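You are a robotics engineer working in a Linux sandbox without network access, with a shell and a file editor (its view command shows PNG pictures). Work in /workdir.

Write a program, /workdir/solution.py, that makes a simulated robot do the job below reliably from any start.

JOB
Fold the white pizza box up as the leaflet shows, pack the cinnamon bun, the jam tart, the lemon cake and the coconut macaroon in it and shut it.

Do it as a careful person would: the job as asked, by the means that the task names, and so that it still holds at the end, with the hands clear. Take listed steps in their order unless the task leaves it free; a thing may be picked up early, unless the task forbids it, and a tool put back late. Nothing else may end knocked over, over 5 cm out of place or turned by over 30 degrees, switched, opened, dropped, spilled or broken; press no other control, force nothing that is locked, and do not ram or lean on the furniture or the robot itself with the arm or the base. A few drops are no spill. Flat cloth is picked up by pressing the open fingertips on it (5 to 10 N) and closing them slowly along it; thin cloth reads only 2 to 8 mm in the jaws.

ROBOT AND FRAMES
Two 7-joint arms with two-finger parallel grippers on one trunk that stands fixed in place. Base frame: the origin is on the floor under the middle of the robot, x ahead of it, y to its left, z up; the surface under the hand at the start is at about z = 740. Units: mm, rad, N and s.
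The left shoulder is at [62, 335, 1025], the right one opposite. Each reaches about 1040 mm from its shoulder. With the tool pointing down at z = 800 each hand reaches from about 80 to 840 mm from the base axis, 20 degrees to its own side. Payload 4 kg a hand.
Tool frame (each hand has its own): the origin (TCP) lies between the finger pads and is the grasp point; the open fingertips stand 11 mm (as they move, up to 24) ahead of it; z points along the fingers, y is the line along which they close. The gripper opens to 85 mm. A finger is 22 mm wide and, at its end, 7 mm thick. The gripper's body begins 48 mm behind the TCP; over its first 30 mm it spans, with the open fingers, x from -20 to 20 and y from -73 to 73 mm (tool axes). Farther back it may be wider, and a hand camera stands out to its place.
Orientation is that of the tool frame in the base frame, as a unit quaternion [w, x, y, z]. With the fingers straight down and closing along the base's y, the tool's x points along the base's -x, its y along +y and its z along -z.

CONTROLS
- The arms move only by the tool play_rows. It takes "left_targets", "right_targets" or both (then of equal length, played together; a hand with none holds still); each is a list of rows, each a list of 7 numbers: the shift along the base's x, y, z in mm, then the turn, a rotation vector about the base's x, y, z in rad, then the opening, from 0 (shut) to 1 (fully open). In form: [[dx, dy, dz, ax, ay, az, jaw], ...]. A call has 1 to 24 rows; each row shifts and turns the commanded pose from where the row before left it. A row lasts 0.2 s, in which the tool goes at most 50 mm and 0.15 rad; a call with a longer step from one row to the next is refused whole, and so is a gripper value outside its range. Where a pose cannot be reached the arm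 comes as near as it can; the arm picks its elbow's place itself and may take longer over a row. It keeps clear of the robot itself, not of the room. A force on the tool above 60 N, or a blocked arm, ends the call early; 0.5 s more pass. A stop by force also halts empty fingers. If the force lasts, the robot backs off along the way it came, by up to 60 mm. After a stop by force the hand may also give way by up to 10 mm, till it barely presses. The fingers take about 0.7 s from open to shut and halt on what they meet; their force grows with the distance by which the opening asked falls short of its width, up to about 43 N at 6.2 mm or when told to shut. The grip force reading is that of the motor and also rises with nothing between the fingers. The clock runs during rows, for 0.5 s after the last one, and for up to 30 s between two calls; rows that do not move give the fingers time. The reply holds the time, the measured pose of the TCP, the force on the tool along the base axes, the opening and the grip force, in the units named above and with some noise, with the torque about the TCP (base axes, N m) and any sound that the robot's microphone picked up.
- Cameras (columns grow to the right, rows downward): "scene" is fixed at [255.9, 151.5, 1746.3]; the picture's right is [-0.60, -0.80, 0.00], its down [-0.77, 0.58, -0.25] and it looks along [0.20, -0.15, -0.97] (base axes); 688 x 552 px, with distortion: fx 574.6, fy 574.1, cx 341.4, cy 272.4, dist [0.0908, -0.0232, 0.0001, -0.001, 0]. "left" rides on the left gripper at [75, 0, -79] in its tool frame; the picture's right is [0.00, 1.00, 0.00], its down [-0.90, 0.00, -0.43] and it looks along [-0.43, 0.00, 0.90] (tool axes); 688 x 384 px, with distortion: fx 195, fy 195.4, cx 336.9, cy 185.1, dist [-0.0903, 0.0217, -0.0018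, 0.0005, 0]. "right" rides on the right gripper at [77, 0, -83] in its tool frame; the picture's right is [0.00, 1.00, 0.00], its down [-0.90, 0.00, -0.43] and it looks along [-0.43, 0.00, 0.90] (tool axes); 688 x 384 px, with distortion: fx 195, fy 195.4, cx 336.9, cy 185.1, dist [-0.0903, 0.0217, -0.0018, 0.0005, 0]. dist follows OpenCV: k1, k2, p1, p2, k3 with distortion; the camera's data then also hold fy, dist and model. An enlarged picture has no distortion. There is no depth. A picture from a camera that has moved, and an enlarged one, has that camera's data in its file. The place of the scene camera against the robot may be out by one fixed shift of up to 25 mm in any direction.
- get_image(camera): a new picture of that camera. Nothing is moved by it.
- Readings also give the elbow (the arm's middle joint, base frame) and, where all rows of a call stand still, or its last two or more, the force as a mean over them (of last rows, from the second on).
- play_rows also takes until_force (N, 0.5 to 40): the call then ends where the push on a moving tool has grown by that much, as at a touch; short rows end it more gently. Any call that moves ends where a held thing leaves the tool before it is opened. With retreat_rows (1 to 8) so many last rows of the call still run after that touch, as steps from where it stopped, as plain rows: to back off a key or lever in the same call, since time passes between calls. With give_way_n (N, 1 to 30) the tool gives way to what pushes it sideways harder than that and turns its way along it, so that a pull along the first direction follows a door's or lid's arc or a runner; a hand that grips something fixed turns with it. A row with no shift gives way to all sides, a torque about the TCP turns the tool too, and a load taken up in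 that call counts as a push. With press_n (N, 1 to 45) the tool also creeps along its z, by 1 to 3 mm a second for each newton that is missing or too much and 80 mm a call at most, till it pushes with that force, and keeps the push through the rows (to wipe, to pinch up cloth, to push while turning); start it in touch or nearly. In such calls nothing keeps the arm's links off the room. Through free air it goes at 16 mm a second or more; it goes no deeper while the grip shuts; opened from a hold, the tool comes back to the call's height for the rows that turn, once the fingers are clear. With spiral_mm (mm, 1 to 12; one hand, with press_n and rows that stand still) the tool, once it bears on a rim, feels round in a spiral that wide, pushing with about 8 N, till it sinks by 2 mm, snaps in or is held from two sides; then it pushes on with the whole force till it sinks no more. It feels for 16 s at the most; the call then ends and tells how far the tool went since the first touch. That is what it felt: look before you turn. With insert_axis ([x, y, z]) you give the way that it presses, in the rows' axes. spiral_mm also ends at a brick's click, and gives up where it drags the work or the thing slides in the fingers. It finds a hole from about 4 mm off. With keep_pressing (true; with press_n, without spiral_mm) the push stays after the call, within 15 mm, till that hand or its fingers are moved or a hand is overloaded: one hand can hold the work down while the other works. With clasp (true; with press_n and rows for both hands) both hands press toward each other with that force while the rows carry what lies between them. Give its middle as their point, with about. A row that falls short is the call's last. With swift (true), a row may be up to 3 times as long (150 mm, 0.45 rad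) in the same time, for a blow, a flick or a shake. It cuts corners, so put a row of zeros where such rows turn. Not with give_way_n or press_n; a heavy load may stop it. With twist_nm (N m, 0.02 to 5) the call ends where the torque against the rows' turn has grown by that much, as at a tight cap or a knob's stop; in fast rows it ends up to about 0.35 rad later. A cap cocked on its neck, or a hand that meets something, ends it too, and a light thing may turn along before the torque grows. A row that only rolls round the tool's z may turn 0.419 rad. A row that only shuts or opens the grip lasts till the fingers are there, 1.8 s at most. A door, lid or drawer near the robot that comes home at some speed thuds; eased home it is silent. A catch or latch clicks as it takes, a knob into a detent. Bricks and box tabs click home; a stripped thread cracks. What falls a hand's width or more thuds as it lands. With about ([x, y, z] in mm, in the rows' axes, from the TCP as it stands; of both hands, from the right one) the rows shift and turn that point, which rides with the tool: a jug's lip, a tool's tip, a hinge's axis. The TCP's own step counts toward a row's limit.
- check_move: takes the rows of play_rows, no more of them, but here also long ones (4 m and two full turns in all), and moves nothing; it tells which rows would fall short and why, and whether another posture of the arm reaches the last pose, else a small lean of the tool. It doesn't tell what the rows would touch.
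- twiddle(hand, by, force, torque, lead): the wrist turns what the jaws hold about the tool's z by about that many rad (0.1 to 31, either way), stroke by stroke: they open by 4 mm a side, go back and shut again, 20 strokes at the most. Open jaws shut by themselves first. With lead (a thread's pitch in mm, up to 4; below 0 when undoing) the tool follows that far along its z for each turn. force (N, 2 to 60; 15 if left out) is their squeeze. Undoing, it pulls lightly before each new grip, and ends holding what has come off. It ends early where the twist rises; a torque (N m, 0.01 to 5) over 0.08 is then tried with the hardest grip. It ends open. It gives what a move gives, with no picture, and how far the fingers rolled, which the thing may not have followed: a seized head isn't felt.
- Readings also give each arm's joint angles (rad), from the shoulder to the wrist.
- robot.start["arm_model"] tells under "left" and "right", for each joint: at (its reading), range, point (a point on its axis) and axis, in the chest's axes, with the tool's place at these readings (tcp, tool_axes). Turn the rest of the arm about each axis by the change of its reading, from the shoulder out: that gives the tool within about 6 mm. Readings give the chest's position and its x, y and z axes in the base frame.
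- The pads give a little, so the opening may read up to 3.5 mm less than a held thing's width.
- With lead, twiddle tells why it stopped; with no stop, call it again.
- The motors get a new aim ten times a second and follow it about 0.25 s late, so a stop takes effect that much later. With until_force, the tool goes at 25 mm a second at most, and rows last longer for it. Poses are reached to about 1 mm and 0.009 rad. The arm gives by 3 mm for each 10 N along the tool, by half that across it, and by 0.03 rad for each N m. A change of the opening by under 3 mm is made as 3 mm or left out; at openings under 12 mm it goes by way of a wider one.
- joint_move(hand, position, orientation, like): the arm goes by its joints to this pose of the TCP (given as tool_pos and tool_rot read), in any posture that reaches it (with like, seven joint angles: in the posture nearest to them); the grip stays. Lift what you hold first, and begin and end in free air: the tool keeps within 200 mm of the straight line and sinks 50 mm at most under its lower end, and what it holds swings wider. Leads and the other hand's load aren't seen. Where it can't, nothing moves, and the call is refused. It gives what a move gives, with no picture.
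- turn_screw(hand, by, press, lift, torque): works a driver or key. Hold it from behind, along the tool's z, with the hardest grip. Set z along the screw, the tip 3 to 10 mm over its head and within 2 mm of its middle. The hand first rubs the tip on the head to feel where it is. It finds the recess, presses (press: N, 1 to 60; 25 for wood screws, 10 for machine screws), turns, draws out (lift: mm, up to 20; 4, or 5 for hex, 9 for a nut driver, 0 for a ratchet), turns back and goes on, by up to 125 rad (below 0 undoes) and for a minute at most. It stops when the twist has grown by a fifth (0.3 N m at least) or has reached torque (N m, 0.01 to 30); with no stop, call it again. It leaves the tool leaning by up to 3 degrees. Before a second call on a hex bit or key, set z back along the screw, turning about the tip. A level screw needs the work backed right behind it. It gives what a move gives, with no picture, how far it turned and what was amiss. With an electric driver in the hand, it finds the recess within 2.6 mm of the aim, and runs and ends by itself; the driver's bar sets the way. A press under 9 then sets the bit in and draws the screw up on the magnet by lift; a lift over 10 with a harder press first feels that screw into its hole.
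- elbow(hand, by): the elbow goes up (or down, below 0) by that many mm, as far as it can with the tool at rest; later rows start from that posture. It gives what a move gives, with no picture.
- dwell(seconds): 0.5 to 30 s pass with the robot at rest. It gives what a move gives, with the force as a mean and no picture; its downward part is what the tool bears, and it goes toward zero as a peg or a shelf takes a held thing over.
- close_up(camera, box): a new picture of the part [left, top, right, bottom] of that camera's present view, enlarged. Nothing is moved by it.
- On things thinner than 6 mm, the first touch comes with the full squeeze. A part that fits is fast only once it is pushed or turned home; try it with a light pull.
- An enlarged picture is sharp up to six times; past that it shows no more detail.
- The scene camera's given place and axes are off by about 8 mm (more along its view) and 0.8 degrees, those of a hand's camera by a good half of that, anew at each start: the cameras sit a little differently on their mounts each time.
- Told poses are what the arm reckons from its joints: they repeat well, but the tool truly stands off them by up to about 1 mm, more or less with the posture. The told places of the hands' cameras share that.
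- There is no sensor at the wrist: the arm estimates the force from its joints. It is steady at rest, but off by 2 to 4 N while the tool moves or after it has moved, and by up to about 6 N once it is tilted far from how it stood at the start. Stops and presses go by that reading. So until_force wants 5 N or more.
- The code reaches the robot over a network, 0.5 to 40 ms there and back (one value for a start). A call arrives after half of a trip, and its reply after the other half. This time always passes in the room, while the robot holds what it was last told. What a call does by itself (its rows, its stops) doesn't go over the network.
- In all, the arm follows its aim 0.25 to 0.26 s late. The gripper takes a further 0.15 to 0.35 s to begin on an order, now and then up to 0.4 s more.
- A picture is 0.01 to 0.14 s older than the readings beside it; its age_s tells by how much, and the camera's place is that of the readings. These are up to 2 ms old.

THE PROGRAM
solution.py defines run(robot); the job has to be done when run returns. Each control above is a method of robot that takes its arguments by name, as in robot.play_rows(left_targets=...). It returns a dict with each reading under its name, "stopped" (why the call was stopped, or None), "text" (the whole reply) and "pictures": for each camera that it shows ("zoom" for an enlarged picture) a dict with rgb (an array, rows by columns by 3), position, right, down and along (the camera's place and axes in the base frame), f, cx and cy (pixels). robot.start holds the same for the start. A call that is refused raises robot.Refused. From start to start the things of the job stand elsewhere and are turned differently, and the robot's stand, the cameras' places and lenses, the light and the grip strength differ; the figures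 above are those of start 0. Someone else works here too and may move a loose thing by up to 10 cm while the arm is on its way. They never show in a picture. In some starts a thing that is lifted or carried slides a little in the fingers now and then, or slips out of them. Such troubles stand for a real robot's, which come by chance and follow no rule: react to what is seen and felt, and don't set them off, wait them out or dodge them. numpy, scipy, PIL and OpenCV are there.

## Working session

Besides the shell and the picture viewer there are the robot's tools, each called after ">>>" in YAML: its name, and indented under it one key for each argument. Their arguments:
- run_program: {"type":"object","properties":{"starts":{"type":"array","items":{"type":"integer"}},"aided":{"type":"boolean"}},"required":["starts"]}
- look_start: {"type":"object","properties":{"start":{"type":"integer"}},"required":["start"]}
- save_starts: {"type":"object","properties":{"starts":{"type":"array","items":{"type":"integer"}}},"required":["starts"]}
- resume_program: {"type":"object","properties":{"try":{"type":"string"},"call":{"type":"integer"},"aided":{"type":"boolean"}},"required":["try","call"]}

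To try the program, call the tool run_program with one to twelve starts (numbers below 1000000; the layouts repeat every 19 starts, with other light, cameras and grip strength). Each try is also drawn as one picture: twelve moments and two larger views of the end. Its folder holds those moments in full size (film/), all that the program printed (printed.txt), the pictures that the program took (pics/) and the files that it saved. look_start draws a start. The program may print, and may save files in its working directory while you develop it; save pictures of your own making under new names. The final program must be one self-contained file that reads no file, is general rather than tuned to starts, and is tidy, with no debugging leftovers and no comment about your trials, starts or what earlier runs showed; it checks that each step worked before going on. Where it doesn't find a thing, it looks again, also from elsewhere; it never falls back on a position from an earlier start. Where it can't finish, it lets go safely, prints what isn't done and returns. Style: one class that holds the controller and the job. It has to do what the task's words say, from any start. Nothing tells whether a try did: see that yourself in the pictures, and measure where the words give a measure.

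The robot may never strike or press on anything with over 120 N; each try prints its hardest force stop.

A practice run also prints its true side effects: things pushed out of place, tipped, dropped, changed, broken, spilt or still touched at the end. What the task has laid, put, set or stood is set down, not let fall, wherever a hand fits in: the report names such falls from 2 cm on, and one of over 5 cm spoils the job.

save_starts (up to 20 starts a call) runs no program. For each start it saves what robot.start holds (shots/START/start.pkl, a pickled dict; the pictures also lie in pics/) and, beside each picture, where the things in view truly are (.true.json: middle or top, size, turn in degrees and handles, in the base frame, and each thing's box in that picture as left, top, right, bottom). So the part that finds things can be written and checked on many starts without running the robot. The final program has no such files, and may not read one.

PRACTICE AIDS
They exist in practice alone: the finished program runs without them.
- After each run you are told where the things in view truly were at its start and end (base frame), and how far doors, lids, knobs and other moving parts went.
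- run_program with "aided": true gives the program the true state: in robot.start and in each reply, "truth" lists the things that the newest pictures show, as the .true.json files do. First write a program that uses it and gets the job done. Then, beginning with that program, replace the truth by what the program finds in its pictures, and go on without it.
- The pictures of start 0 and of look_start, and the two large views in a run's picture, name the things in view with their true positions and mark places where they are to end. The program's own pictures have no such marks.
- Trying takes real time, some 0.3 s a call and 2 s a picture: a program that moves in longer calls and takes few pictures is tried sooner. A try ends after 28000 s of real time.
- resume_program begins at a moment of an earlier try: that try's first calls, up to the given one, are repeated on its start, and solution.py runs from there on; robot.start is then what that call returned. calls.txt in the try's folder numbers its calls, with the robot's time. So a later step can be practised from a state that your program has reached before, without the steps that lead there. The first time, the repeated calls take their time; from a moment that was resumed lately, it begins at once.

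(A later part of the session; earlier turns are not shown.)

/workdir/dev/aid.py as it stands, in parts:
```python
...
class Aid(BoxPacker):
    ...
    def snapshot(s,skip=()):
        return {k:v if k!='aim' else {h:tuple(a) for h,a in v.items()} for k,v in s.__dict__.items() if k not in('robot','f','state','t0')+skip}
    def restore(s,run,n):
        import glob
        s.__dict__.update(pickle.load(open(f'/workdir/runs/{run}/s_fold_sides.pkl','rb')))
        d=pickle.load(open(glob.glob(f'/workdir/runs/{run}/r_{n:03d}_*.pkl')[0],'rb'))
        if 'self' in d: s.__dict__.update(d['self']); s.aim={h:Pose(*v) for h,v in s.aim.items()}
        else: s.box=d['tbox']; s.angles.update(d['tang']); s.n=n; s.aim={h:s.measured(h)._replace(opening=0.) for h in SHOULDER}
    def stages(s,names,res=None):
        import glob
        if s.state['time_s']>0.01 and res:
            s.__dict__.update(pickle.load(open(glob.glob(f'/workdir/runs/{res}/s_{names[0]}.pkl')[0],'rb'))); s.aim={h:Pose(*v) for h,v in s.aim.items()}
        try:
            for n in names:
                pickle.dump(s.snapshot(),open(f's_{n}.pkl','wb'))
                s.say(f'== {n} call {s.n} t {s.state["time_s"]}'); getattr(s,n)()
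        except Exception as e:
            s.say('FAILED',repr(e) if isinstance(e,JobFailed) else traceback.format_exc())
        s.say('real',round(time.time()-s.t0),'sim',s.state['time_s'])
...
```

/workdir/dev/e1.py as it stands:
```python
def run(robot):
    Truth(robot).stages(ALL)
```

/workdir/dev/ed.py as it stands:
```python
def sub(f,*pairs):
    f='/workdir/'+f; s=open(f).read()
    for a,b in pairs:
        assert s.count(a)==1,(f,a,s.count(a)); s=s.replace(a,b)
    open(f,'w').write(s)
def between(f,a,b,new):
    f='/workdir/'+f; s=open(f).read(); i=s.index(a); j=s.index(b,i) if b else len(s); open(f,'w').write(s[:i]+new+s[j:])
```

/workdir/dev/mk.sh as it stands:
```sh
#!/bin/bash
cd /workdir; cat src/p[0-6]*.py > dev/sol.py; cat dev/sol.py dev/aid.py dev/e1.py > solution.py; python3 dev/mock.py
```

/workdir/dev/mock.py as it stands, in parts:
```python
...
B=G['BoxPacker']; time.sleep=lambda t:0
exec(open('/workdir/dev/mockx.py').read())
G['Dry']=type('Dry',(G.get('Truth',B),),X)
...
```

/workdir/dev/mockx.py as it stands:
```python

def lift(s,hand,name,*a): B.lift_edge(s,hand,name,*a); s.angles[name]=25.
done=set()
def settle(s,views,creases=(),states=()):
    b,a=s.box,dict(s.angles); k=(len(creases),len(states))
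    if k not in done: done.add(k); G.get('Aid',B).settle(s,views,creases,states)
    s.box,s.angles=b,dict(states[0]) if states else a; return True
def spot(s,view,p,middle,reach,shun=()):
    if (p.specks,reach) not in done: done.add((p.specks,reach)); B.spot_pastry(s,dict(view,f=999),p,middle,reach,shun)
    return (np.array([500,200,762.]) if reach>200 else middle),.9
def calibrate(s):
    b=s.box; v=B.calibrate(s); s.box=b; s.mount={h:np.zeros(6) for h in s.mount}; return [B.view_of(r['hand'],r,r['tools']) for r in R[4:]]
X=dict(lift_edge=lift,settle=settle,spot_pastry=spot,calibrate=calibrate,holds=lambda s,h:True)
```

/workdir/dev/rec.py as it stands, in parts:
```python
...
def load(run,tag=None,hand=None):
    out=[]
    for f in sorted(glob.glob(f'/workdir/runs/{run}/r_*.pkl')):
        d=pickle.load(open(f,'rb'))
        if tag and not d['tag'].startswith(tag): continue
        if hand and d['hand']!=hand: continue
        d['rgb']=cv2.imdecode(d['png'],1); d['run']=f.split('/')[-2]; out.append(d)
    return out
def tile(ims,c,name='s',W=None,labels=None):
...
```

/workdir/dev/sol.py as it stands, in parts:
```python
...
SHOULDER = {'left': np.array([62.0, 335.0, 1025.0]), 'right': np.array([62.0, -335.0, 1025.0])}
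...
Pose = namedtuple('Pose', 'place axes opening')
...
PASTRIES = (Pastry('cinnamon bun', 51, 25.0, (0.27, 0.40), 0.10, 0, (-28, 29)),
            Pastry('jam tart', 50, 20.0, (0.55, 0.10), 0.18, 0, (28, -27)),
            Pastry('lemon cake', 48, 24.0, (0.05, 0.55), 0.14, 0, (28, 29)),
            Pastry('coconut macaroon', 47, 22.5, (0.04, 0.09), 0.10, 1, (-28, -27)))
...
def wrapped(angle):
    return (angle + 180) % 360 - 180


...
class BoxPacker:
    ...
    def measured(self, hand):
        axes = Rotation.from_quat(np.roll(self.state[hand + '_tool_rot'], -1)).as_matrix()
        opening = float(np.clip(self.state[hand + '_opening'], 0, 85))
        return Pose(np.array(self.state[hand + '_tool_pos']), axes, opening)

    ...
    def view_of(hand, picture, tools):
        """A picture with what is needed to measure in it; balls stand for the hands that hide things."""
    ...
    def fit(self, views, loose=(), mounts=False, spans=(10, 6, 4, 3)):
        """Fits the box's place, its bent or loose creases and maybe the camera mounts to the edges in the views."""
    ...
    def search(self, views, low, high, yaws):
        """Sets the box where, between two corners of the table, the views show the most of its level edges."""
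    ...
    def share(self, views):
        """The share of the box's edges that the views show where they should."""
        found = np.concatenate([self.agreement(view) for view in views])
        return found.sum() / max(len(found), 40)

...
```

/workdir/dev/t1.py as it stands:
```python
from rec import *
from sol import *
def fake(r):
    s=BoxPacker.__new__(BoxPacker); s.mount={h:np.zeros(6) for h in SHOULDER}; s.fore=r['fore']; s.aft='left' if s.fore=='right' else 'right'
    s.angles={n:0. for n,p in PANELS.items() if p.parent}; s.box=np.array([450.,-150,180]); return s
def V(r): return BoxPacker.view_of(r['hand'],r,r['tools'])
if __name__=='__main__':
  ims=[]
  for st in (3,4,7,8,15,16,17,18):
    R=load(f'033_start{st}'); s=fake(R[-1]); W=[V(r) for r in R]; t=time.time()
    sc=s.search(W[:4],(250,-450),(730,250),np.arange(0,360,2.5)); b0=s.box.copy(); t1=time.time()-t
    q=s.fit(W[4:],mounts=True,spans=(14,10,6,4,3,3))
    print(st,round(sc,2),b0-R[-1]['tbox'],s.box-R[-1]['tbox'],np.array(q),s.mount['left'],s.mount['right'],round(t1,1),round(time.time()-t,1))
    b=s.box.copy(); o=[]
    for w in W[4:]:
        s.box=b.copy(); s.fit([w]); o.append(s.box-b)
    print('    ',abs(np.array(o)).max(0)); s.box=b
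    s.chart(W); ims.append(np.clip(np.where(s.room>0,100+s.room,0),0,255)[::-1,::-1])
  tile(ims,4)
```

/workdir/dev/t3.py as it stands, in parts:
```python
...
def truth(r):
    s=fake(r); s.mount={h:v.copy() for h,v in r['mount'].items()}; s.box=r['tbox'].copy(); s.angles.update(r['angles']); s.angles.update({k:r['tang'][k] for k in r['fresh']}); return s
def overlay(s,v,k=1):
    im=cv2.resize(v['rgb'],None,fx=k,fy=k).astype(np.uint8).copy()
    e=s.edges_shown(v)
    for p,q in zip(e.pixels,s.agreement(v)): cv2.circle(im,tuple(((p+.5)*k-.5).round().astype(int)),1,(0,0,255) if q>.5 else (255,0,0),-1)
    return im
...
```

```bash
cd /workdir && python3 - <<'E'
import sys; sys.path.insert(0,'dev')
from ed import *
sub('dev/mockx.py',("""    b=s.box; v=B.calibrate(s); s.box=b; s.mount={h:np.zeros(6) for h in s.mount}; return [B.view_of(r['hand'],r,r['tools']) for r in R[4:]]""",
"""    b=s.box; v=B.calibrate(s); s.box=b; s.mount={h:np.zeros(6) for h in s.mount}; v=[B.view_of(r['hand'],r,r['tools']) for r in R[4:]]; s.fit(v,mounts=True); return v"""))
E
time bash dev/mk.sh
cat > dev/t8.py <<'E'
from t3 import *
run=sys.argv[1]; R=load(run); s=fake(R[9]); s.box=R[9]['tbox'].copy(); s.fit([V(r) for r in R[4:10]],mounts=True,spans=(20,14,10,6,4,3,3)); M=s.mount
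rng=np.random.default_rng(0)
for r in R:
    if not r['tag'].startswith('look'): continue
    s=truth(r); s.mount=M; v=V(r); A=dict(s.angles); o=''
    for off in ((0,0,0),rng.normal(size=3)*[3,3,1],rng.normal(size=3)*[10,10,3],np.clip(rng.normal(size=3),-1.5,1.5)*[50,50,12]):
        s.box=r['tbox']+off; s.angles=dict(A); t=time.time(); ok=s.settle([v])
        d=s.box-r['tbox']; o+=f" |{'' if ok else 'NO '}{s.share([v]):.2f} {np.linalg.norm(d[:2]):.1f} {wrapped(d[2]):.1f}"
    print(r['n'],r['hand'][0],r['tag'][-18:],o,f'{time.time()-t:.1f}s')
E
cd dev; python3 t8.py 035_start3
```

```text
FAILED Traceback (most recent call last):
  File "/workdir/solution.py", line 1472, in stages
    s.say(f'== {n} call {s.n} t {s.state["time_s"]}'); getattr(s,n)()
                                                       ~~~~~~~~~~~~^^
  File "/workdir/solution.py", line 1301, in pack_all
    near = self.pack(pastry, near)
  File "/workdir/solution.py", line 1283, in pack
    found.append(self.find_pastry(pastry, near) if now is None else now)
                 ~~~~~~~~~~~~~~~~^^^^^^^^^^^^^^
  File "/workdir/solution.py", line 1201, in find_pastry
    exact = self.pinpoint(pastry, place)
  File "/workdir/solution.py", line 1176, in pinpoint
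    view = self.look_down_on(place, 80, FAR if near_box else self.camera_for(pastry), pastry.width + 12)
  File "/workdir/solution.py", line 1170, in look_down_on
    return self.picture('left')
           ~~~~~~~~~~~~^^^^^^^^
  File "/workdir/solution.py", line 350, in picture
    return self.view_of(hand, picture, {each: self.measured(each) for each in SHOULDER})
           ~~~~~~~~~~~~^^^^^^^^^^^^^^^^^^^^^^^^^^^^^^^^^^^^^^^^^^^^^^^^^^^^^^^^^^^^^^^^^
  File "/workdir/solution.py", line 1440, in view_of
    pickle.dump(d,open(f'r_{s.n:03d}_{hand[0]}.pkl','wb'))
    ~~~~~~~~~~~^^^^^^^^^^^^^^^^^^^^^^^^^^^^^^^^^^^^^^^^^^^
_pickle.PicklingError: Can't pickle <class '<run_path>.Pastry'>: import of module '<run_path>' failed

real 13 sim 525.7000000000004
 372 98
23 l look/stand_up/hold  |0.95 1.8 -0.2 |0.95 1.8 -0.2 |0.95 1.8 -0.2 |0.95 1.8 -0.2 0.2s
28 r k/stand_up/inspect  |0.98 0.5 0.1 |0.98 0.5 0.1 |0.98 0.5 0.1 |0.98 0.5 0.1 0.2s
41 r old_sides/stand_up  |0.96 1.3 0.1 |0.96 1.3 0.1 |NO 0.00 15.2 1.1 |NO 0.02 45.4 -8.9 0.2s
48 r k/stand_up/inspect  |0.74 1.4 -0.0 |0.74 1.4 -0.0 |0.74 1.4 -0.1 |NO 0.02 29.1 4.3 0.3s
55 r k/stand_up/inspect  |0.77 1.6 -0.1 |0.77 1.6 -0.1 |NO 0.12 19.5 4.5 |NO 0.00 77.8 3.2 0.3s
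64 l look/stand_up/hold  |0.93 0.4 -0.0 |0.93 0.4 -0.0 |0.93 0.4 -0.0 |0.93 0.4 -0.0 0.3s
69 r k/stand_up/inspect  |0.96 0.3 0.2 |0.96 0.3 0.2 |0.96 0.3 0.2 |0.96 0.3 0.2 0.3s
83 r old_sides/stand_up  |0.89 1.3 0.0 |0.90 1.3 0.0 |NO 0.07 20.6 1.9 |NO 0.01 75.0 8.2 0.2s
90 r k/stand_up/inspect  |0.94 0.8 0.1 |0.94 0.8 0.1 |0.94 0.8 0.2 |0.94 0.8 0.1 0.3s
97 r k/stand_up/inspect  |0.94 0.7 0.2 |0.94 0.7 0.2 |0.94 0.7 0.2 |0.94 0.7 0.2 0.4s
99 r /fold_ears/inspect  |0.95 0.7 0.1 |0.95 0.7 0.1 |0.95 0.7 0.2 |0.95 0.7 0.1 0.5s
105 r /fold_ears/inspect  |0.89 0.8 0.1 |0.89 0.8 0.1 |0.89 0.8 0.1 |0.89 0.8 0.1 0.4s
111 r /fold_ears/inspect  |0.94 0.5 0.3 |0.93 0.5 0.3 |0.93 0.5 0.3 |0.93 0.5 0.3 0.4s
113 r /fold_ears/inspect  |0.93 0.7 0.2 |0.93 0.7 0.2 |0.93 0.7 0.2 |0.93 0.7 0.2 0.2s
119 r /fold_ears/inspect  |0.93 0.5 0.2 |0.93 0.5 0.2 |0.93 0.6 0.3 |0.93 0.5 0.2 0.2s
123 r ook/fold_ears/hold  |0.83 0.8 -0.1 |0.83 0.8 -0.1 |0.83 0.8 -0.1 |0.83 0.8 -0.1 0.2s
128 l /fold_ears/inspect  |0.95 1.8 0.2 |0.95 1.8 0.2 |0.95 1.9 0.2 |0.95 1.9 0.2 0.3s
134 l /fold_ears/inspect  |0.92 1.1 0.2 |0.92 1.1 0.2 |0.92 1.1 0.2 |0.92 1.1 0.2 0.3s
136 l /fold_ears/inspect  |0.92 0.9 0.1 |0.92 0.9 0.1 |0.92 0.9 0.1 |0.92 0.9 0.1 0.3s
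142 l /fold_ears/inspect  |0.93 1.3 0.1 |0.93 1.3 0.1 |0.93 1.2 0.1 |0.93 1.3 0.1 0.3s
144 l k/take_end/inspect  |0.75 1.6 0.1 |0.75 1.6 0.1 |0.75 1.6 0.1 |0.75 1.6 0.1 0.2s
158 l ise_front/take_end  |0.80 1.9 -0.1 |0.80 1.9 -0.1 |0.80 1.9 -0.1 |0.80 1.9 -0.1 0.2s
165 l aise_front/inspect  |0.72 1.1 -0.2 |0.72 1.1 -0.2 |NO 0.12 17.2 2.2 |NO 0.11 46.8 2.0 0.2s
172 l ease_inner/inspect  |0.72 2.8 0.2 |0.72 2.6 0.2 |0.73 2.7 0.3 |0.69 2.6 -0.3 0.2s
199 l fold_front/inspect  |0.80 0.9 -0.0 |0.80 0.9 -0.0 |0.80 0.9 -0.0 |0.80 1.0 -0.0 0.2s
201 l look/take_end/hold  |0.87 0.8 -0.1 |0.88 0.8 -0.1 |0.88 0.8 -0.1 |0.88 0.8 -0.1 0.3s
206 r k/take_end/inspect  |0.90 1.5 -0.2 |0.90 1.5 -0.2 |0.90 1.5 -0.2 |0.90 1.5 -0.2 0.2s
220 r fold_back/take_end  |0.90 2.2 -0.2 |0.89 2.2 -0.2 |0.89 2.1 -0.2 |0.90 2.2 -0.2 0.2s
225 l ook/fold_back/hold  |0.86 0.2 -0.1 |0.86 0.2 -0.1 |0.86 0.2 -0.1 |0.86 0.2 -0.1 0.3s
237 l ook/fold_back/hold  |0.85 2.2 0.1 |0.72 2.7 -0.1 |0.85 2.2 0.1 |0.85 2.2 0.1 0.4s
244 r k/stand_up/inspect  |0.76 3.5 -0.0 |0.74 7.0 -1.3 |0.78 3.9 -0.2 |0.77 3.7 -0.1 0.4s
256 r /fold_lid/stand_up  |0.70 4.4 -0.5 |NO 0.05 4.5 -0.4 |0.56 2.0 -1.4 |0.51 1.9 -0.4 0.3s
263 r k/stand_up/inspect  |0.61 6.4 1.4 |0.65 3.8 0.0 |0.60 7.2 1.6 |0.60 7.4 1.7 0.5s
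265 r k/stand_up/inspect  |0.59 4.4 -0.7 |0.60 4.1 -0.6 |0.58 6.8 1.4 |0.57 7.3 1.6 0.4s
278 r /fold_lid/stand_up  |NO 0.24 0.0 0.0 |0.52 2.4 0.8 |0.51 2.2 0.7 |NO 0.02 82.7 12.4 0.4s
285 r k/stand_up/inspect  |0.63 5.6 -0.5 |0.63 5.7 -0.5 |NO 0.18 11.4 1.0 |NO 0.07 61.7 3.6 0.4s
287 r k/fold_lid/inspect  |0.67 1.4 -0.3 |0.61 2.0 -0.4 |0.67 1.4 -0.3 |0.52 1.3 2.2 0.5s
292 l look/fold_lid/hold  |0.76 0.9 0.3 |0.76 0.9 0.3 |NO 0.25 11.2 3.6 |NO 0.04 91.2 2.8 0.5s
309 l look/pack/inspect  |0.79 2.1 0.1 |0.78 1.9 -0.0 |0.78 1.8 0.1 |0.78 1.8 0.0 0.4s
324 l look/pack/inspect  |0.81 1.7 -0.1 |0.79 1.5 -0.2 |0.57 3.5 -0.1 |0.59 3.3 -0.1 0.4s
340 l look/pack/inspect  |0.74 1.1 -0.1 |0.75 1.1 -0.1 |0.77 1.8 0.2 |0.77 1.8 0.2 0.3s
355 l look/pack/inspect  |0.70 1.4 0.0 |0.71 1.5 0.0 |0.71 1.5 0.0 |0.71 1.5 -0.0 0.4s
371 l look/shut/inspect  |0.65 2.0 0.1 |0.65 2.0 0.1 |0.65 2.1 0.1 |0.66 2.0 0.1 0.3s
387 l look/shut/inspect  |0.74 2.3 0.3 |0.84 2.1 0.4 |0.83 2.2 0.4 |0.74 2.3 0.3 0.4s
real	0m14.426s
user	0m15.121s
sys	0m0.435s
```

```bash
cd /workdir/dev && cat > t9.py <<'E'
from t3 import *
run=sys.argv[1]; R=load(run); s=fake(R[9]); s.box=R[9]['tbox'].copy(); s.fit([V(r) for r in R[4:10]],mounts=True,spans=(20,14,10,6,4,3,3)); M=s.mount
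ims=[]
for r in R:
    if r['n'] not in map(int,sys.argv[2:]): continue
    s=truth(r); s.mount=M; v=V(r); b=r['tbox']; ims.append(overlay(s,v))
    s.search([v], b[:2] - 128, b[:2] + 132, b[2] + np.arange(-36, 37, 3)+1.3); print(r['n'],s.box-b)
tile(ims,2)
E
python3 t9.py 035_start3 41 48 83 165 278 285 292 263
```

```text
41 [  4.  104.   -1.7]
48 [ 8.   0.  -1.7]
83 [ 80.  -72.   -1.7]
165 [ 4.   0.  -1.7]
263 [-4.   0.   1.3]
278 [8.  8.  1.3]
285 [ 16.  -16.   -1.7]
292 [16.  20.  -4.7]
```

View /workdir/pics/s.png

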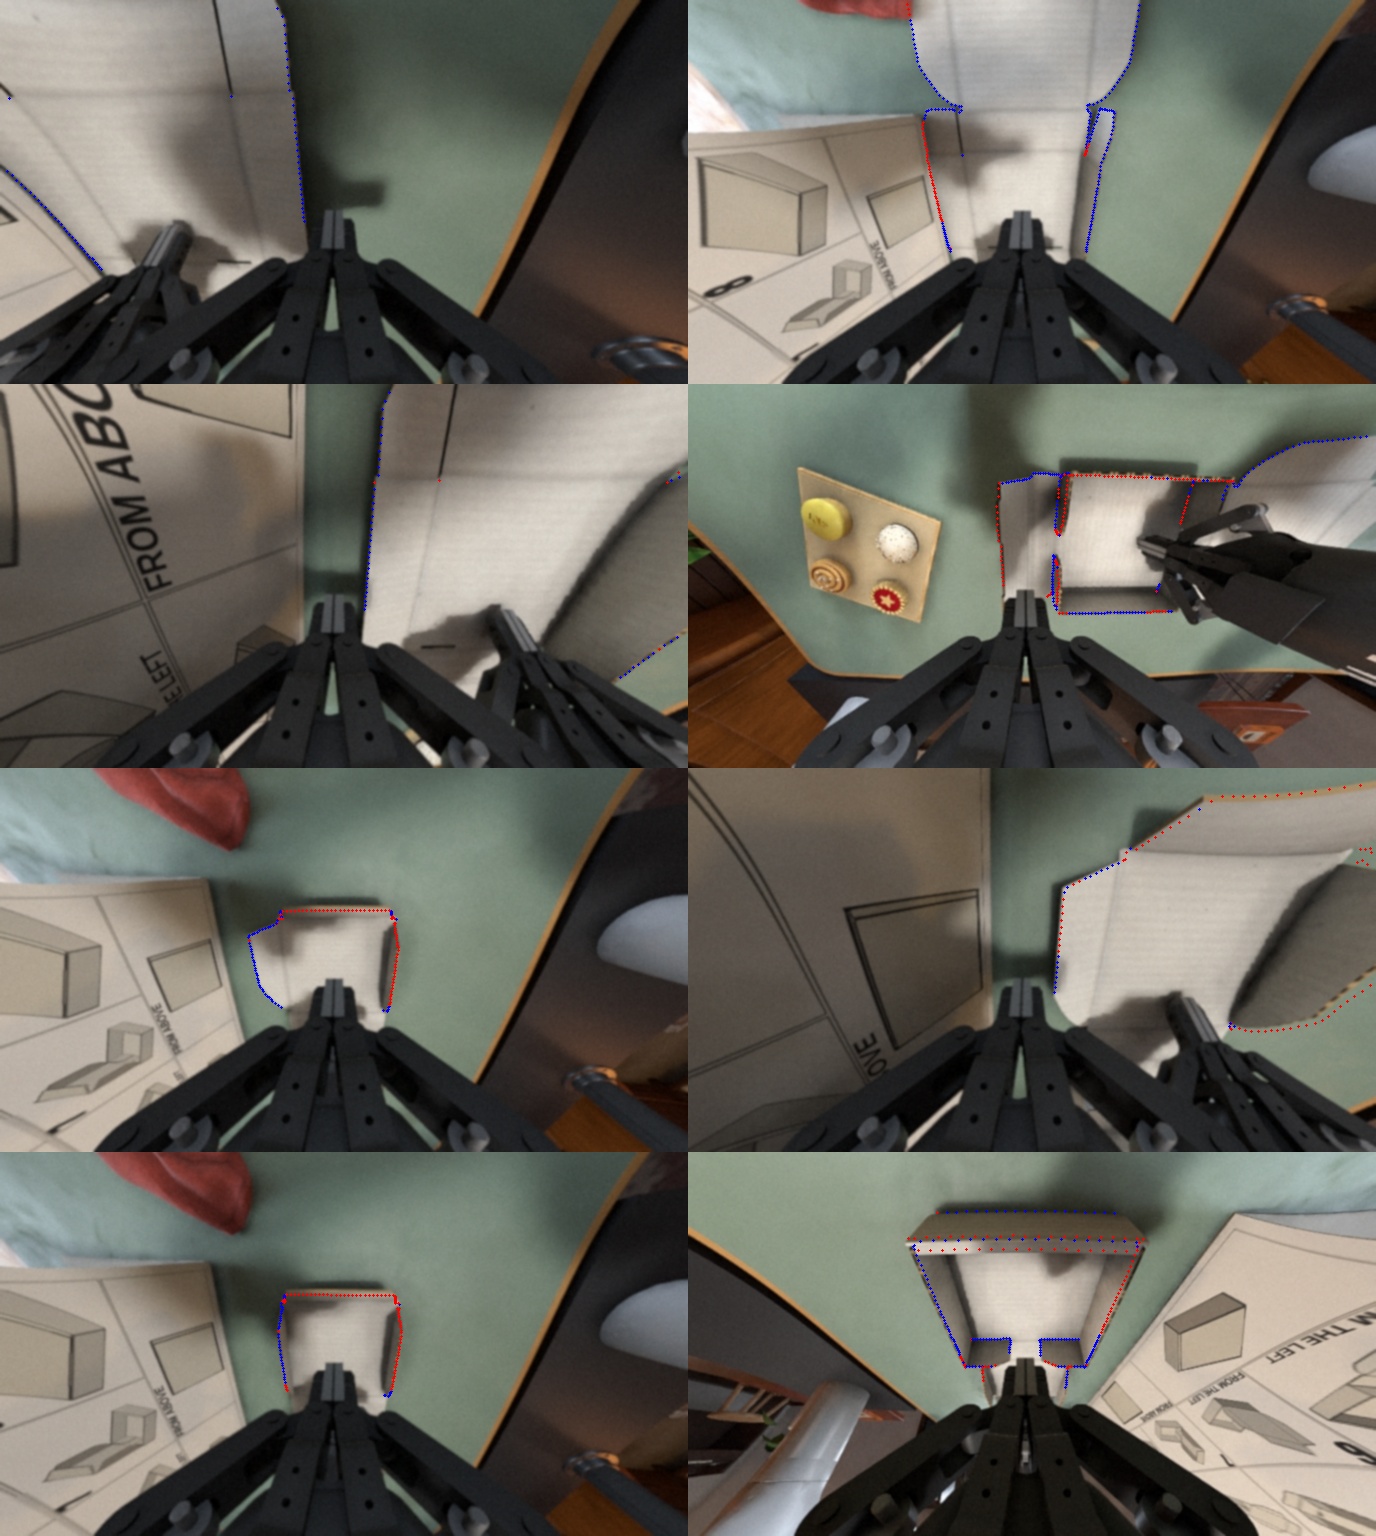

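```bash
cd /workdir && python3 - <<'E'
import sys; sys.path.insert(0,'dev')
from ed import *
sub('dev/aid.py',("""        return {k:v if k!='aim' else {h:tuple(a) for h,a in v.items()} for k,v in s.__dict__.items() if k not in('robot','f','state','t0')+skip}
""","""        d={k:v for k,v in s.__dict__.items() if k not in('robot','f','state','t0')+skip}
        d['aim']={h:tuple(a) for h,a in s.aim.items()}; d['pastries']={p.name:v for p,v in s.pastries.items()}; return d
    def adopt(s,d):
        s.__dict__.update(d); s.aim={h:Pose(*v) for h,v in s.aim.items()}; s.pastries={p:s.pastries[p.name] for p in PASTRIES if p.name in s.pastries}
"""),
("""        s.__dict__.update(pickle.load(open(f'/workdir/runs/{run}/s_fold_sides.pkl','rb')))
        d=pickle.load(open(glob.glob(f'/workdir/runs/{run}/r_{n:03d}_*.pkl')[0],'rb'))
        if 'self' in d: s.__dict__.update(d['self']); s.aim={h:Pose(*v) for h,v in s.aim.items()}
        else: s.box=d['tbox']; s.angles.update(d['tang']); s.n=n; s.aim={h:s.measured(h)._replace(opening=0.) for h in SHOULDER}
""","""        s.adopt(pickle.load(open(sorted(f for f in glob.glob(f'/workdir/runs/{run}/s_*.pkl') if 'survey' not in f)[0],'rb')))
        s.adopt(pickle.load(open(glob.glob(f'/workdir/runs/{run}/r_{n:03d}_*.pkl')[0],'rb'))['self'])
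"""),
("""            s.__dict__.update(pickle.load(open(glob.glob(f'/workdir/runs/{res}/s_{names[0]}.pkl')[0],'rb'))); s.aim={h:Pose(*v) for h,v in s.aim.items()}
""","""            s.adopt(pickle.load(open(glob.glob(f'/workdir/runs/{res}/s_{names[0]}.pkl')[0],'rb')))
"""))
E
time bash dev/mk.sh
```

```text
real 26 sim 668.9000000000004 464 126
real	0m27.120s
user	0m27.788s
sys	0m0.480s
```

>>> run_program:
  starts: [3,8,18,16,12,15]
  aided: true

```text
start 3: the program ran to its end; ended at 159 s after 120 calls; force stops 0; side effects: cake box is still touched; picture: runs/040_start3/film.png
truly, at the start (base frame, mm): white pizza box middle [499.0, -278.0, 741.0], turned 177.0 degrees; cinnamon bun middle [423.0, 219.0, 759.0], turned -113.0 degrees; white pizza box inside top [499.0, -279.0, 743.0], turned 177.0 degrees; jam tart middle [391.0, 142.0, 759.0], turned -33.0 degrees; lemon cake middle [501.0, 186.0, 760.0], turned 47.0 degrees; coconut macaroon middle [468.0, 109.0, 761.0], turned 127.0 degrees; white pizza box front wall middle [505.0, -172.0, 742.0], turned to 0.0 degrees (shut 90.0, open 0.0); white pizza box wall top middle [506.0, -144.0, 742.0], turned to -0.0 degrees (shut 90.0, open 0.0); white pizza box inner wall middle [508.0, -116.0, 742.0], turned to -0.0 degrees (shut 90.0, open 0.0); white pizza box left front ear middle [606.0, -176.0, 741.0], turned to -0.0 degrees (shut 90.0, open 0.0); pizza box leaflet middle [730.0, -207.0, 873.0], turned -94.0 degrees; white pizza box right front ear middle [404.0, -165.0, 742.0], turned to 0.0 degrees (shut 90.0, open 0.0); white pizza box left side middle [600.0, -283.0, 741.0], turned to -0.0 degrees (shut 90.0, open 0.0); white pizza box right side middle [398.0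, -272.0, 741.0], turned to 0.0 degrees (shut 90.0, open 0.0); small cake board middle [446.0, 164.0, 744.0], turned 67.0 degrees; white pizza box back wall middle [493.0, -384.0, 742.0], turned to 0.3 degrees (shut 90.0, open 0.0)
truly, at the end (base frame, mm): white pizza box middle [506.0, -277.0, 741.0], turned 179.0 degrees; cinnamon bun middle [423.0, 219.0, 759.0], turned -113.0 degrees; white pizza box inside top [506.0, -278.0, 743.0], turned 179.0 degrees; jam tart middle [391.0, 142.0, 759.0], turned -33.0 degrees; lemon cake middle [501.0, 186.0, 760.0], turned 47.0 degrees; coconut macaroon middle [468.0, 109.0, 761.0], turned 127.0 degrees; white pizza box front wall middle [507.0, -170.0, 742.0], turned to 0.0 degrees (shut 90.0, open 0.0); white pizza box right side middle [405.0, -276.0, 742.0], turned to 0.1 degrees (shut 90.0, open 0.0); white pizza box wall top middle [508.0, -143.0, 742.0], turned to -0.0 degrees (shut 90.0, open 0.0); white pizza box left side middle [607.0, -278.0, 742.0], turned to 0.2 degrees (shut 90.0, open 0.0); white pizza box right front ear middle [406.0, -168.0, 742.0], turned to 0.0 degrees (shut 90.0, open 0.0); white pizza box inner wall middle [508.0, -115.0, 742.0], turned to -0.0 degrees (shut 90.0, open 0.0); white pizza box left front ear middle [608.0, -170.0, 742.0], turned to 0.0 degrees (shut 90.0, open 0.0); white pizza box right back ear middle [404.0, -381.0, 742.0], turned to 0.0 degrees (shut 90.0, open 0.0); white pizza box back wall middle [505.0, -383.0, 742.0], turned to 0.3 degrees (shut 90.0, open 0.0); white pizza box left back ear middle [606.0, -384.0, 742.0], turned to 0.0 degrees (shut 90.0, open 0.0)
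truly, parts that move: white pizza box front wall turns from 90 (shut) to 0 (open) degrees: 0 at the start, 0 to 0.1 on the way, 0 at the end; white pizza box wall top turns from 90 (shut) to 0 (open) degrees: -0 at the start, -0 to -0 on the way, -0 at the end; white pizza box inner wall turns from 90 (shut) to 0 (open) degrees: -0 at the start, -0 to -0 on the way, -0 at the end; white pizza box left front ear turns from 90 (shut) to 0 (open) degrees: -0 at the start, -0 to -0 on the way, 0 at the end; white pizza box right front ear turns from 90 (shut) to 0 (open) degrees: 0 at the start, 0 to 0 on the way, 0 at the end; white pizza box left side turns from 90 (shut) to 0 (open) degrees: -0 at the start, -0 to 0.2 on the way, 0.2 at the end; white pizza box right side turns from 90 (shut) to 0 (open) degrees: 0 at the start, 0 to 14.9 on the way, 0.1 at the end; white pizza box back wall turns from 90 (shut) to 0 (open) degrees: 0.3 at the start, 0.3 to 0.4 on the way, 0.3 at the end

start 8: the program ran to its end; ended at 164 s after 122 calls; force stops 0; side effects: cake box is still touched; picture: runs/040_start8/film.png
truly, at the start (base frame, mm): white pizza box middle [619.0, -272.0, 741.0], turned 158.0 degrees; cinnamon bun middle [530.0, 26.0, 759.0], turned 48.0 degrees; white pizza box inside top [619.0, -274.0, 743.0], turned 158.0 degrees; jam tart middle [587.0, 88.0, 759.0], turned 128.0 degrees; lemon cake middle [468.0, 82.0, 760.0], turned -152.0 degrees; coconut macaroon middle [524.0, 144.0, 761.0], turned -72.0 degrees; white pizza box right back ear middle [487.0, -333.0, 741.0], turned to 0.0 degrees (shut 90.0, open 0.0); white pizza box back wall middle [580.0, -371.0, 741.0], turned to -0.0 degrees (shut 90.0, open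 0.0); white pizza box right lid wing middle [457.0, -434.0, 741.0], turned to 0.0 degrees (shut 90.0, open 0.0); white pizza box lid middle [543.0, -465.0, 741.0], turned to 0.0 degrees (shut 90.0, open 0.0); white pizza box right side middle [525.0, -235.0, 741.0], turned to -0.0 degrees (shut 90.0, open 0.0); white pizza box left back ear middle [674.0, -408.0, 741.0], turned to 0.0 degrees (shut 90.0, open 0.0); white pizza box left lid wing middle [626.0, -501.0, 741.0], turned to 0.0 degrees (shut 90.0, open 0.0); white pizza box lid flap middle [508.0, -554.0, 741.0], turned to 0.0 degrees (shut 90.0, open 0.0); small cake board middle [527.0, 85.0, 744.0], turned -132.0 degrees; white pizza box left side middle [714.0, -309.0, 741.0], turned to -0.0 degrees (shut 90.0, open 0.0)
truly, at the end (base frame, mm): white pizza box middle [640.0, -265.0, 741.0], turned 170.0 degrees; cinnamon bun middle [530.0, 26.0, 759.0], turned 48.0 degrees; white pizza box inside top [640.0, -266.0, 743.0], turned 170.0 degrees; jam tart middle [587.0, 88.0, 759.0], turned 128.0 degrees; lemon cake middle [468.0, 82.0, 760.0], turned -152.0 degrees; coconut macaroon middle [524.0, 144.0, 761.0], turned -72.0 degrees; white pizza box front wall middle [659.0, -160.0, 742.0], turned to 0.1 degrees (shut 90.0, open 0.0); white pizza box right side middle [540.0, -246.0, 742.0], turned to 0.0 degrees (shut 90.0, open 0.0); white pizza box wall top middle [664.0, -133.0, 742.0], turned to -0.0 degrees (shut 90.0, open 0.0); white pizza box left side middle [739.0, -283.0, 742.0], turned to 0.0 degrees (shut 90.0, open 0.0); white pizza box right front ear middle [560.0, -141.0, 742.0], turned to 0.0 degrees (shut 90.0, open 0.0); white pizza box inner wall middle [669.0, -106.0, 742.0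], turned to -0.0 degrees (shut 90.0, open 0.0); white pizza box right back ear middle [521.0, -350.0, 742.0], turned to 0.0 degrees (shut 90.0, open 0.0); white pizza box left front ear middle [759.0, -177.0, 742.0], turned to 0.0 degrees (shut 90.0, open 0.0); white pizza box back wall middle [621.0, -369.0, 742.0], turned to 0.0 degrees (shut 90.0, open 0.0); white pizza box left back ear middle [720.0, -387.0, 742.0], turned to 0.0 degrees (shut 90.0, open 0.0)
truly, parts that move: white pizza box right back ear turns from 90 (shut) to 0 (open) degrees: 0 at the start, 0 to 0 on the way, 0 at the end; white pizza box back wall turns from 90 (shut) to 0 (open) degrees: -0 at the start, -0 to -0 on the way, 0 at the end; white pizza box right lid wing turns from 90 (shut) to 0 (open) degrees: 0 at the start, 0 to 0 on the way, 0 at the end; white pizza box lid turns from 90 (shut) to 0 (open) degrees: 0 at the start, 0 to 0 on the way, -0 at the end; white pizza box right side turns from 90 (shut) to 0 (open) degrees: -0 at the start, -0 to 13 on the way, 0 at the end; white pizza box left back ear turns from 90 (shut) to 0 (open) degrees: 0 at the start, 0 to 0 on the way, 0 at the end; white pizza box left lid wing turns from 90 (shut) to 0 (open) degrees: 0 at the start, 0 to 0 on the way, 0 at the end; white pizza box lid flap turns from 90 (shut) to 0 (open) degrees: 0 at the start, 0 to 0 on the way, 0 at the end

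start 18: the program ran to its end; ended at 273 s after 184 calls; force stops 0; side effects: cake box is still touched; picture: runs/040_start18/film.png
truly, at the start (base frame, mm): white pizza box middle [382.0, -202.0, 741.0], turned 11.0 degrees; cinnamon bun middle [509.0, 250.0, 759.0], turned 133.0 degrees; white pizza box inside top [382.0, -201.0, 743.0], turned 11.0 degrees; jam tart middle [452.0, 312.0, 759.0], turned -147.0 degrees; lemon cake middle [448.0, 193.0, 760.0], turned -67.0 degrees; coconut macaroon middle [390.0, 254.0, 761.0], turned 13.0 degrees; small cake board middle [450.0, 252.0, 744.0], turned -47.0 degrees; white pizza box right back ear middle [461.0, -79.0, 741.0], turned to 0.0 degrees (shut 90.0, open 0.0); white pizza box back wall middle [362.0, -98.0, 741.0], turned to -0.0 degrees (shut 90.0, open 0.0); white pizza box right lid wing middle [431.0, 22.0, 741.0], turned to 0.0 degrees (shut 90.0, open 0.0); white pizza box right side middle [481.0, -183.0, 741.0], turned to -0.0 degrees (shut 90.0, open 0.0); white pizza box lid middle [342.0, 1.0, 741.0], turned to 0.0 degrees (shut 90.0, open 0.0); white pizza box left back ear middle [263.0, -118.0, 741.0], turned to 0.0 degrees (shut 90.0, open 0.0); white pizza box left lid wing middle [252.0, -13.0, 741.0], turned to 0.0 degrees (shut 90.0, open 0.0); white pizza box lid flap middle [323.0, 96.0, 741.0], turned to 0.0 degrees (shut 90.0, open 0.0); pizza box leaflet middle [757.0, -156.0, 873.0], turned -78.0 degrees
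truly, at the end (base frame, mm): white pizza box middle [414.0, -214.0, 741.0], turned -1.0 degrees; cinnamon bun middle [509.0, 250.0, 759.0], turned 133.0 degrees; jam tart middle [452.0, 312.0, 759.0], turned -147.0 degrees; lemon cake middle [448.0, 193.0, 760.0], turned -67.0 degrees; coconut macaroon middle [390.0, 254.0, 761.0], turned 13.0 degrees; white pizza box front wall middle [411.0, -320.0, 742.0], turned to 0.2 degrees (shut 90.0, open 0.0); white pizza box left side middle [312.0, -211.0, 741.0], turned to 0.0 degrees (shut 90.0, open 0.0); white pizza box right side middle [490.0, -215.0, 766.0], turned to 89.9 degrees (shut 90.0, open 0.0); white pizza box wall top middle [410.0, -348.0, 742.0], turned to -0.0 degrees (shut 90.0, open 0.0); white pizza box right front ear middle [506.0, -317.0, 766.0], turned to -38.9 degrees (shut 90.0, open 0.0); white pizza box left front ear middle [310.0, -319.0, 742.0], turned to 0.2 degrees (shut 90.0, open 0.0); white pizza box inner wall middle [410.0, -375.0, 742.0], turned to -0.0 degrees (shut 90.0, open 0.0); white pizza box left back ear middle [315.0, -106.0, 742.0], turned to 0.0 degrees (shut 90.0, open 0.0); white pizza box back wall middle [416.0, -107.0, 741.0], turned to 0.0 degrees (shut 90.0, open 0.0); white pizza box right back ear middle [510.0, -116.0, 766.0], turned to -38.9 degrees (shut 90.0, open 0.0); white pizza box left lid wing middle [328.0, -1.0, 742.0], turned to 0.0 degrees (shut 90.0, open 0.0)
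truly, parts that move: white pizza box right back ear turns from 90 (shut) to 0 (open) degrees: 0 at the start, -72.7 to 0 on the way, -38.9 at the end; white pizza box back wall turns from 90 (shut) to 0 (open) degrees: -0 at the start, -0.2 to 0.1 on the way, 0 at the end; white pizza box right lid wing turns from 90 (shut) to 0 (open) degrees: 0 at the start, 0 to 0 on the way, 0 at the end; white pizza box right side turns from 90 (shut) to 0 (open) degrees: -0 at the start, -0 to 159.1 on the way, 89.9 at the end; white pizza box lid turns from 90 (shut) to 0 (open) degrees: 0 at the start, -0.1 to 0.1 on the way, -0.1 at the end; white pizza box left back ear turns from 90 (shut) to 0 (open) degrees: 0 at the start, 0 to 0 on the way, 0 at the end; white pizza box left lid wing turns from 90 (shut) to 0 (open) degrees: 0 at the start, 0 to 0 on the way, 0 at the end; white pizza box lid flap turns from 90 (shut) to 0 (open) degrees: 0 at the start, 0 to 0 on the way, 0 at the end

start 16: the program ran to its end; ended at 247 s after 176 calls; force stops 0; side effects: cake box is still touched; picture: runs/040_start16/film.png
truly, at the start (base frame, mm): white pizza box middle [328.0, -187.0, 741.0], turned -154.0 degrees; cinnamon bun middle [423.0, 121.0, 759.0], turned 115.0 degrees; white pizza box inside top [328.0, -188.0, 743.0], turned -154.0 degrees; jam tart middle [387.0, 197.0, 759.0], turned -165.0 degrees; lemon cake middle [347.0, 85.0, 760.0], turned -85.0 degrees; coconut macaroon middle [311.0, 161.0, 761.0], turned -5.0 degrees; white pizza box left lid wing middle [501.0, -337.0, 741.0], turned to 0.0 degrees (shut 90.0, open 0.0); white pizza box lid middle [418.0, -373.0, 741.0], turned to 0.0 degrees (shut 90.0, open 0.0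); white pizza box left back ear middle [465.0, -238.0, 741.0], turned to 0.0 degrees (shut 90.0, open 0.0); white pizza box lid flap middle [460.0, -460.0, 741.0], turned to 0.0 degrees (shut 90.0, open 0.0); white pizza box back wall middle [374.0, -282.0, 741.0], turned to -0.0 degrees (shut 90.0, open 0.0); white pizza box right lid wing middle [337.0, -416.0, 741.0], turned to 0.0 degrees (shut 90.0, open 0.0); white pizza box left side middle [419.0, -143.0, 741.0], turned to -0.0 degrees (shut 90.0, open 0.0); white pizza box right back ear middle [283.0, -326.0, 741.0], turned to 0.0 degrees (shut 90.0, open 0.0); small cake board middle [367.0, 141.0, 744.0], turned -65.0 degrees; small red t-shirt middle [673.0, -551.0, 772.0], its own corners (two of the hem, then the upper outer ends) [[594.0, -555.0, 741.0], [666.0, -547.0, 741.0], [722.0, -649.0, 741.0], [618.0, -474.0, 741.0]], the middle of its top edge [757.0, -573.0, 745.0], 20% lying open
truly, at the end (base frame, mm): white pizza box middle [424.0, -156.0, 741.0], turned -177.0 degrees; cinnamon bun middle [423.0, 121.0, 759.0], turned 115.0 degrees; white pizza box inside top [424.0, -157.0, 743.0], turned -177.0 degrees; jam tart middle [387.0, 197.0, 759.0], turned -165.0 degrees; lemon cake middle [347.0, 85.0, 760.0], turned -85.0 degrees; coconut macaroon middle [311.0, 161.0, 761.0], turned -5.0 degrees; white pizza box front wall middle [418.0, -50.0, 742.0], turned to 0.0 degrees (shut 90.0, open 0.0); white pizza box right side middle [323.0, -161.0, 742.0], turned to 0.0 degrees (shut 90.0, open 0.0); white pizza box left side middle [502.0, -152.0, 766.0], turned to 86.0 degrees (shut 90.0, open 0.0); white pizza box wall top middle [417.0, -22.0, 742.0], turned to -0.0 degrees (shut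 90.0, open 0.0); white pizza box left front ear middle [505.0, -45.0, 765.0], turned to -16.4 degrees (shut 90.0, open 0.0); white pizza box right front ear middle [317.0, -54.0, 742.0], turned to 0.1 degrees (shut 90.0, open 0.0); white pizza box inner wall middle [415.0, 6.0, 742.0], turned to -0.0 degrees (shut 90.0, open 0.0); white pizza box right back ear middle [329.0, -267.0, 742.0], turned to 0.2 degrees (shut 90.0, open 0.0); white pizza box back wall middle [430.0, -262.0, 741.0], turned to 0.0 degrees (shut 90.0, open 0.0); white pizza box left back ear middle [515.0, -256.0, 765.0], turned to -16.4 degrees (shut 90.0, open 0.0)
truly, parts that move: white pizza box left lid wing turns from 90 (shut) to 0 (open) degrees: 0 at the start, 0 to 0 on the way, 0 at the end; white pizza box lid turns from 90 (shut) to 0 (open) degrees: 0 at the start, 0 to 0 on the way, -0 at the end; white pizza box left back ear turns from 90 (shut) to 0 (open) degrees: 0 at the start, -38.2 to 0 on the way, -16.4 at the end; white pizza box lid flap turns from 90 (shut) to 0 (open) degrees: 0 at the start, 0 to 0 on the way, 0 at the end; white pizza box back wall turns from 90 (shut) to 0 (open) degrees: -0 at the start, -0.1 to -0 on the way, 0 at the end; white pizza box right lid wing turns from 90 (shut) to 0 (open) degrees: 0 at the start, 0 to 0 on the way, 0 at the end; white pizza box left side turns from 90 (shut) to 0 (open) degrees: -0 at the start, -0 to 149.3 on the way, 86 at the end; white pizza box right back ear turns from 90 (shut) to 0 (open) degrees: 0 at the start, 0 to 0.3 on the way, 0.2 at the end

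start 12: the program ran to its end; ended at 875 s after 469 calls; force stops 0; side effects: none; picture: runs/040_start12/film.png
truly, at the start (base frame, mm): white pizza box middle [518.0, -2.0, 741.0], turned -166.0 degrees; cinnamon bun middle [597.0, 335.0, 759.0], turned -111.0 degrees; white pizza box inside top [518.0, -4.0, 743.0], turned -166.0 degrees; jam tart middle [567.0, 257.0, 759.0], turned -31.0 degrees; lemon cake middle [675.0, 305.0, 760.0], turned 49.0 degrees; coconut macaroon middle [645.0, 227.0, 761.0], turned 129.0 degrees; small cake board middle [621.0, 281.0, 744.0], turned 69.0 degrees; white pizza box right side middle [420.0, -28.0, 741.0], turned to -0.0 degrees (shut 90.0, open 0.0); white pizza box right back ear middle [446.0, -130.0, 741.0], turned to 0.0 degrees (shut 90.0, open 0.0); white pizza box right front ear middle [393.0, 77.0, 741.0], turned to -0.0 degrees (shut 90.0, open 0.0); white pizza box back wall middle [544.0, -105.0, 741.0], turned to -0.0 degrees (shut 90.0, open 0.0); white pizza box front wall middle [491.0, 100.0, 741.0], turned to -0.0 degrees (shut 90.0, open 0.0); white pizza box right lid wing middle [482.0, -229.0, 741.0], turned to 0.0 degrees (shut 90.0, open 0.0); white pizza box wall top middle [484.0, 127.0, 741.0], turned to -0.0 degrees (shut 90.0, open 0.0); white pizza box inner wall middle [478.0, 154.0, 741.0], turned to 0.0 degrees (shut 90.0, open 0.0); white pizza box left front ear middle [589.0, 127.0, 741.0], turned to -0.0 degrees (shut 90.0, open 0.0)
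truly, at the end (base frame, mm): white pizza box middle [510.0, -47.0, 741.0], turned -179.0 degrees; cinnamon bun middle [538.0, -75.0, 753.0], turned -112.0 degrees; white pizza box inside top [510.0, -49.0, 743.0], turned -179.0 degrees; jam tart middle [481.0, -22.0, 753.0], turned -29.0 degrees; lemon cake middle [482.0, -79.0, 754.0], turned 50.0 degrees; coconut macaroon middle [539.0, -21.0, 755.0], turned 126.0 degrees; small cake board middle [621.0, 281.0, 744.0], turned 69.0 degrees; white pizza box right back ear middle [462.0, -126.0, 766.0], turned to 90.3 degrees (shut 90.0, open 0.0)
truly, parts that move: white pizza box right side turns from 90 (shut) to 0 (open) degrees: -0 at the start, -0 to 151.8 on the way, 89.7 at the end; white pizza box right back ear turns from 90 (shut) to 0 (open) degrees: 0 at the start, -48 to 156.5 on the way, 90.3 at the end; white pizza box right front ear turns from 90 (shut) to 0 (open) degrees: -0 at the start, -48 to 146.8 on the way, 89.6 at the end; white pizza box back wall turns from 90 (shut) to 0 (open) degrees: -0 at the start, -0.9 to 90.5 on the way, 87.6 at the end; white pizza box front wall turns from 90 (shut) to 0 (open) degrees: -0 at the start, -0.1 to 90.7 on the way, 89.4 at the end; white pizza box right lid wing turns from 90 (shut) to 0 (open) degrees: 0 at the start, 0 to 165.6 on the way, 96.8 at the end; white pizza box wall top turns from 90 (shut) to 0 (open) degrees: -0 at the start, -0 to 94.7 on the way, 91.4 at the end; white pizza box inner wall turns from 90 (shut) to 0 (open) degrees: 0 at the start, -1.7 to 127.8 on the way, 87.8 at the end

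start 15: the program ran to its end; ended at 651 s after 414 calls; force stops 0; side effects: small tee was pushed out of place; cake box lid is still touched; picture: runs/040_start15/film.png
truly, at the start (base frame, mm): white pizza box middle [619.0, -294.0, 742.0], turned -160.0 degrees; cinnamon bun middle [533.0, -11.0, 759.0], turned 90.0 degrees; white pizza box inside top [619.0, -295.0, 743.0], turned -160.0 degrees; jam tart middle [533.0, 73.0, 759.0], turned 170.0 degrees; lemon cake middle [449.0, -11.0, 760.0], turned -110.0 degrees; coconut macaroon middle [449.0, 73.0, 761.0], turned -30.0 degrees; small cake board middle [491.0, 31.0, 744.0], turned -90.0 degrees; white pizza box right side middle [523.0, -328.0, 742.0], turned to 0.0 degrees (shut 90.0, open 0.0); white pizza box right back ear middle [559.0, -427.0, 742.0], turned to 0.0 degrees (shut 90.0, open 0.0); white pizza box right front ear middle [487.0, -227.0, 742.0], turned to -0.0 degrees (shut 90.0, open 0.0); white pizza box back wall middle [655.0, -394.0, 742.0], turned to 0.2 degrees (shut 90.0, open 0.0); white pizza box right lid wing middle [604.0, -523.0, 743.0], turned to -0.0 degrees (shut 90.0, open 0.0); white pizza box inner wall middle [564.0, -142.0, 742.0], turned to 0.0 degrees (shut 90.0, open 0.0); white pizza box front wall middle [583.0, -194.0, 742.0], turned to -0.0 degrees (shut 90.0, open 0.0); white pizza box wall top middle [573.0, -168.0, 742.0], turned to 0.0 degrees (shut 90.0, open 0.0); white pizza box lid middle [689.0, -489.0, 743.0], turned to 0.5 degrees (shut 90.0, open 0.0)
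truly, at the end (base frame, mm): white pizza box middle [469.0, -192.0, 744.0], turned -169.0 degrees; cinnamon bun middle [533.0, -11.0, 759.0], turned 90.0 degrees; jam tart middle [533.0, 73.0, 759.0], turned 170.0 degrees; lemon cake middle [449.0, -11.0, 760.0], turned -110.0 degrees; coconut macaroon middle [449.0, 73.0, 761.0], turned -30.0 degrees; white pizza box lid middle [507.0, -396.0, 741.0], turned to 0.0 degrees (shut 90.0, open 0.0); white pizza box back wall middle [489.0, -297.0, 741.0], turned to 1.8 degrees (shut 90.0, open 0.0); white pizza box right lid wing middle [418.0, -416.0, 742.0], turned to 0.1 degrees (shut 90.0, open 0.0); white pizza box left back ear middle [532.0, -261.0, 767.0], turned to 89.6 degrees (shut 90.0, open 0.0); white pizza box right back ear middle [435.0, -279.0, 767.0], turned to 90.9 degrees (shut 90.0, open 0.0); white pizza box left lid wing middle [597.0, -383.0, 742.0], turned to 0.1 degrees (shut 90.0, open 0.0); white pizza box lid flap middle [523.0, -481.0, 759.0], turned to 61.4 degrees (shut 90.0, open 0.0); white pizza box left side middle [545.0, -179.0, 769.0], turned to 88.9 degrees (shut 90.0, open 0.0); white pizza box right side middle [394.0, -207.0, 769.0], turned to 88.9 degrees (shut 90.0, open 0.0); white pizza box inner wall middle [456.0, -120.0, 772.0], turned to 98.0 degrees (shut 90.0, open 0.0); white pizza box wall top middle [455.0, -117.0, 796.0], turned to 81.1 degrees (shut 90.0, open 0.0)
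truly, parts that move: white pizza box right side turns from 90 (shut) to 0 (open) degrees: 0 at the start, 0 to 147.6 on the way, 88.9 at the end; white pizza box right back ear turns from 90 (shut) to 0 (open) degrees: 0 at the start, -30.9 to 155.6 on the way, 90.9 at the end; white pizza box right front ear turns from 90 (shut) to 0 (open) degrees: -0 at the start, -31 to 146.4 on the way, 89.6 at the end; white pizza box back wall turns from 90 (shut) to 0 (open) degrees: 0.2 at the start, -0.8 to 81 on the way, 1.8 at the end; white pizza box right lid wing turns from 90 (shut) to 0 (open) degrees: -0 at the start, -0 to 14.4 on the way, 0.1 at the end; white pizza box inner wall turns from 90 (shut) to 0 (open) degrees: 0 at the start, -5.1 to 121.5 on the way, 98 at the end; white pizza box front wall turns from 90 (shut) to 0 (open) degrees: -0 at the start, -0 to 91.5 on the way, 89.5 at the end; white pizza box wall top turns from 90 (shut) to 0 (open) degrees: 0 at the start, 0 to 84.4 on the way, 81.1 at the end
```

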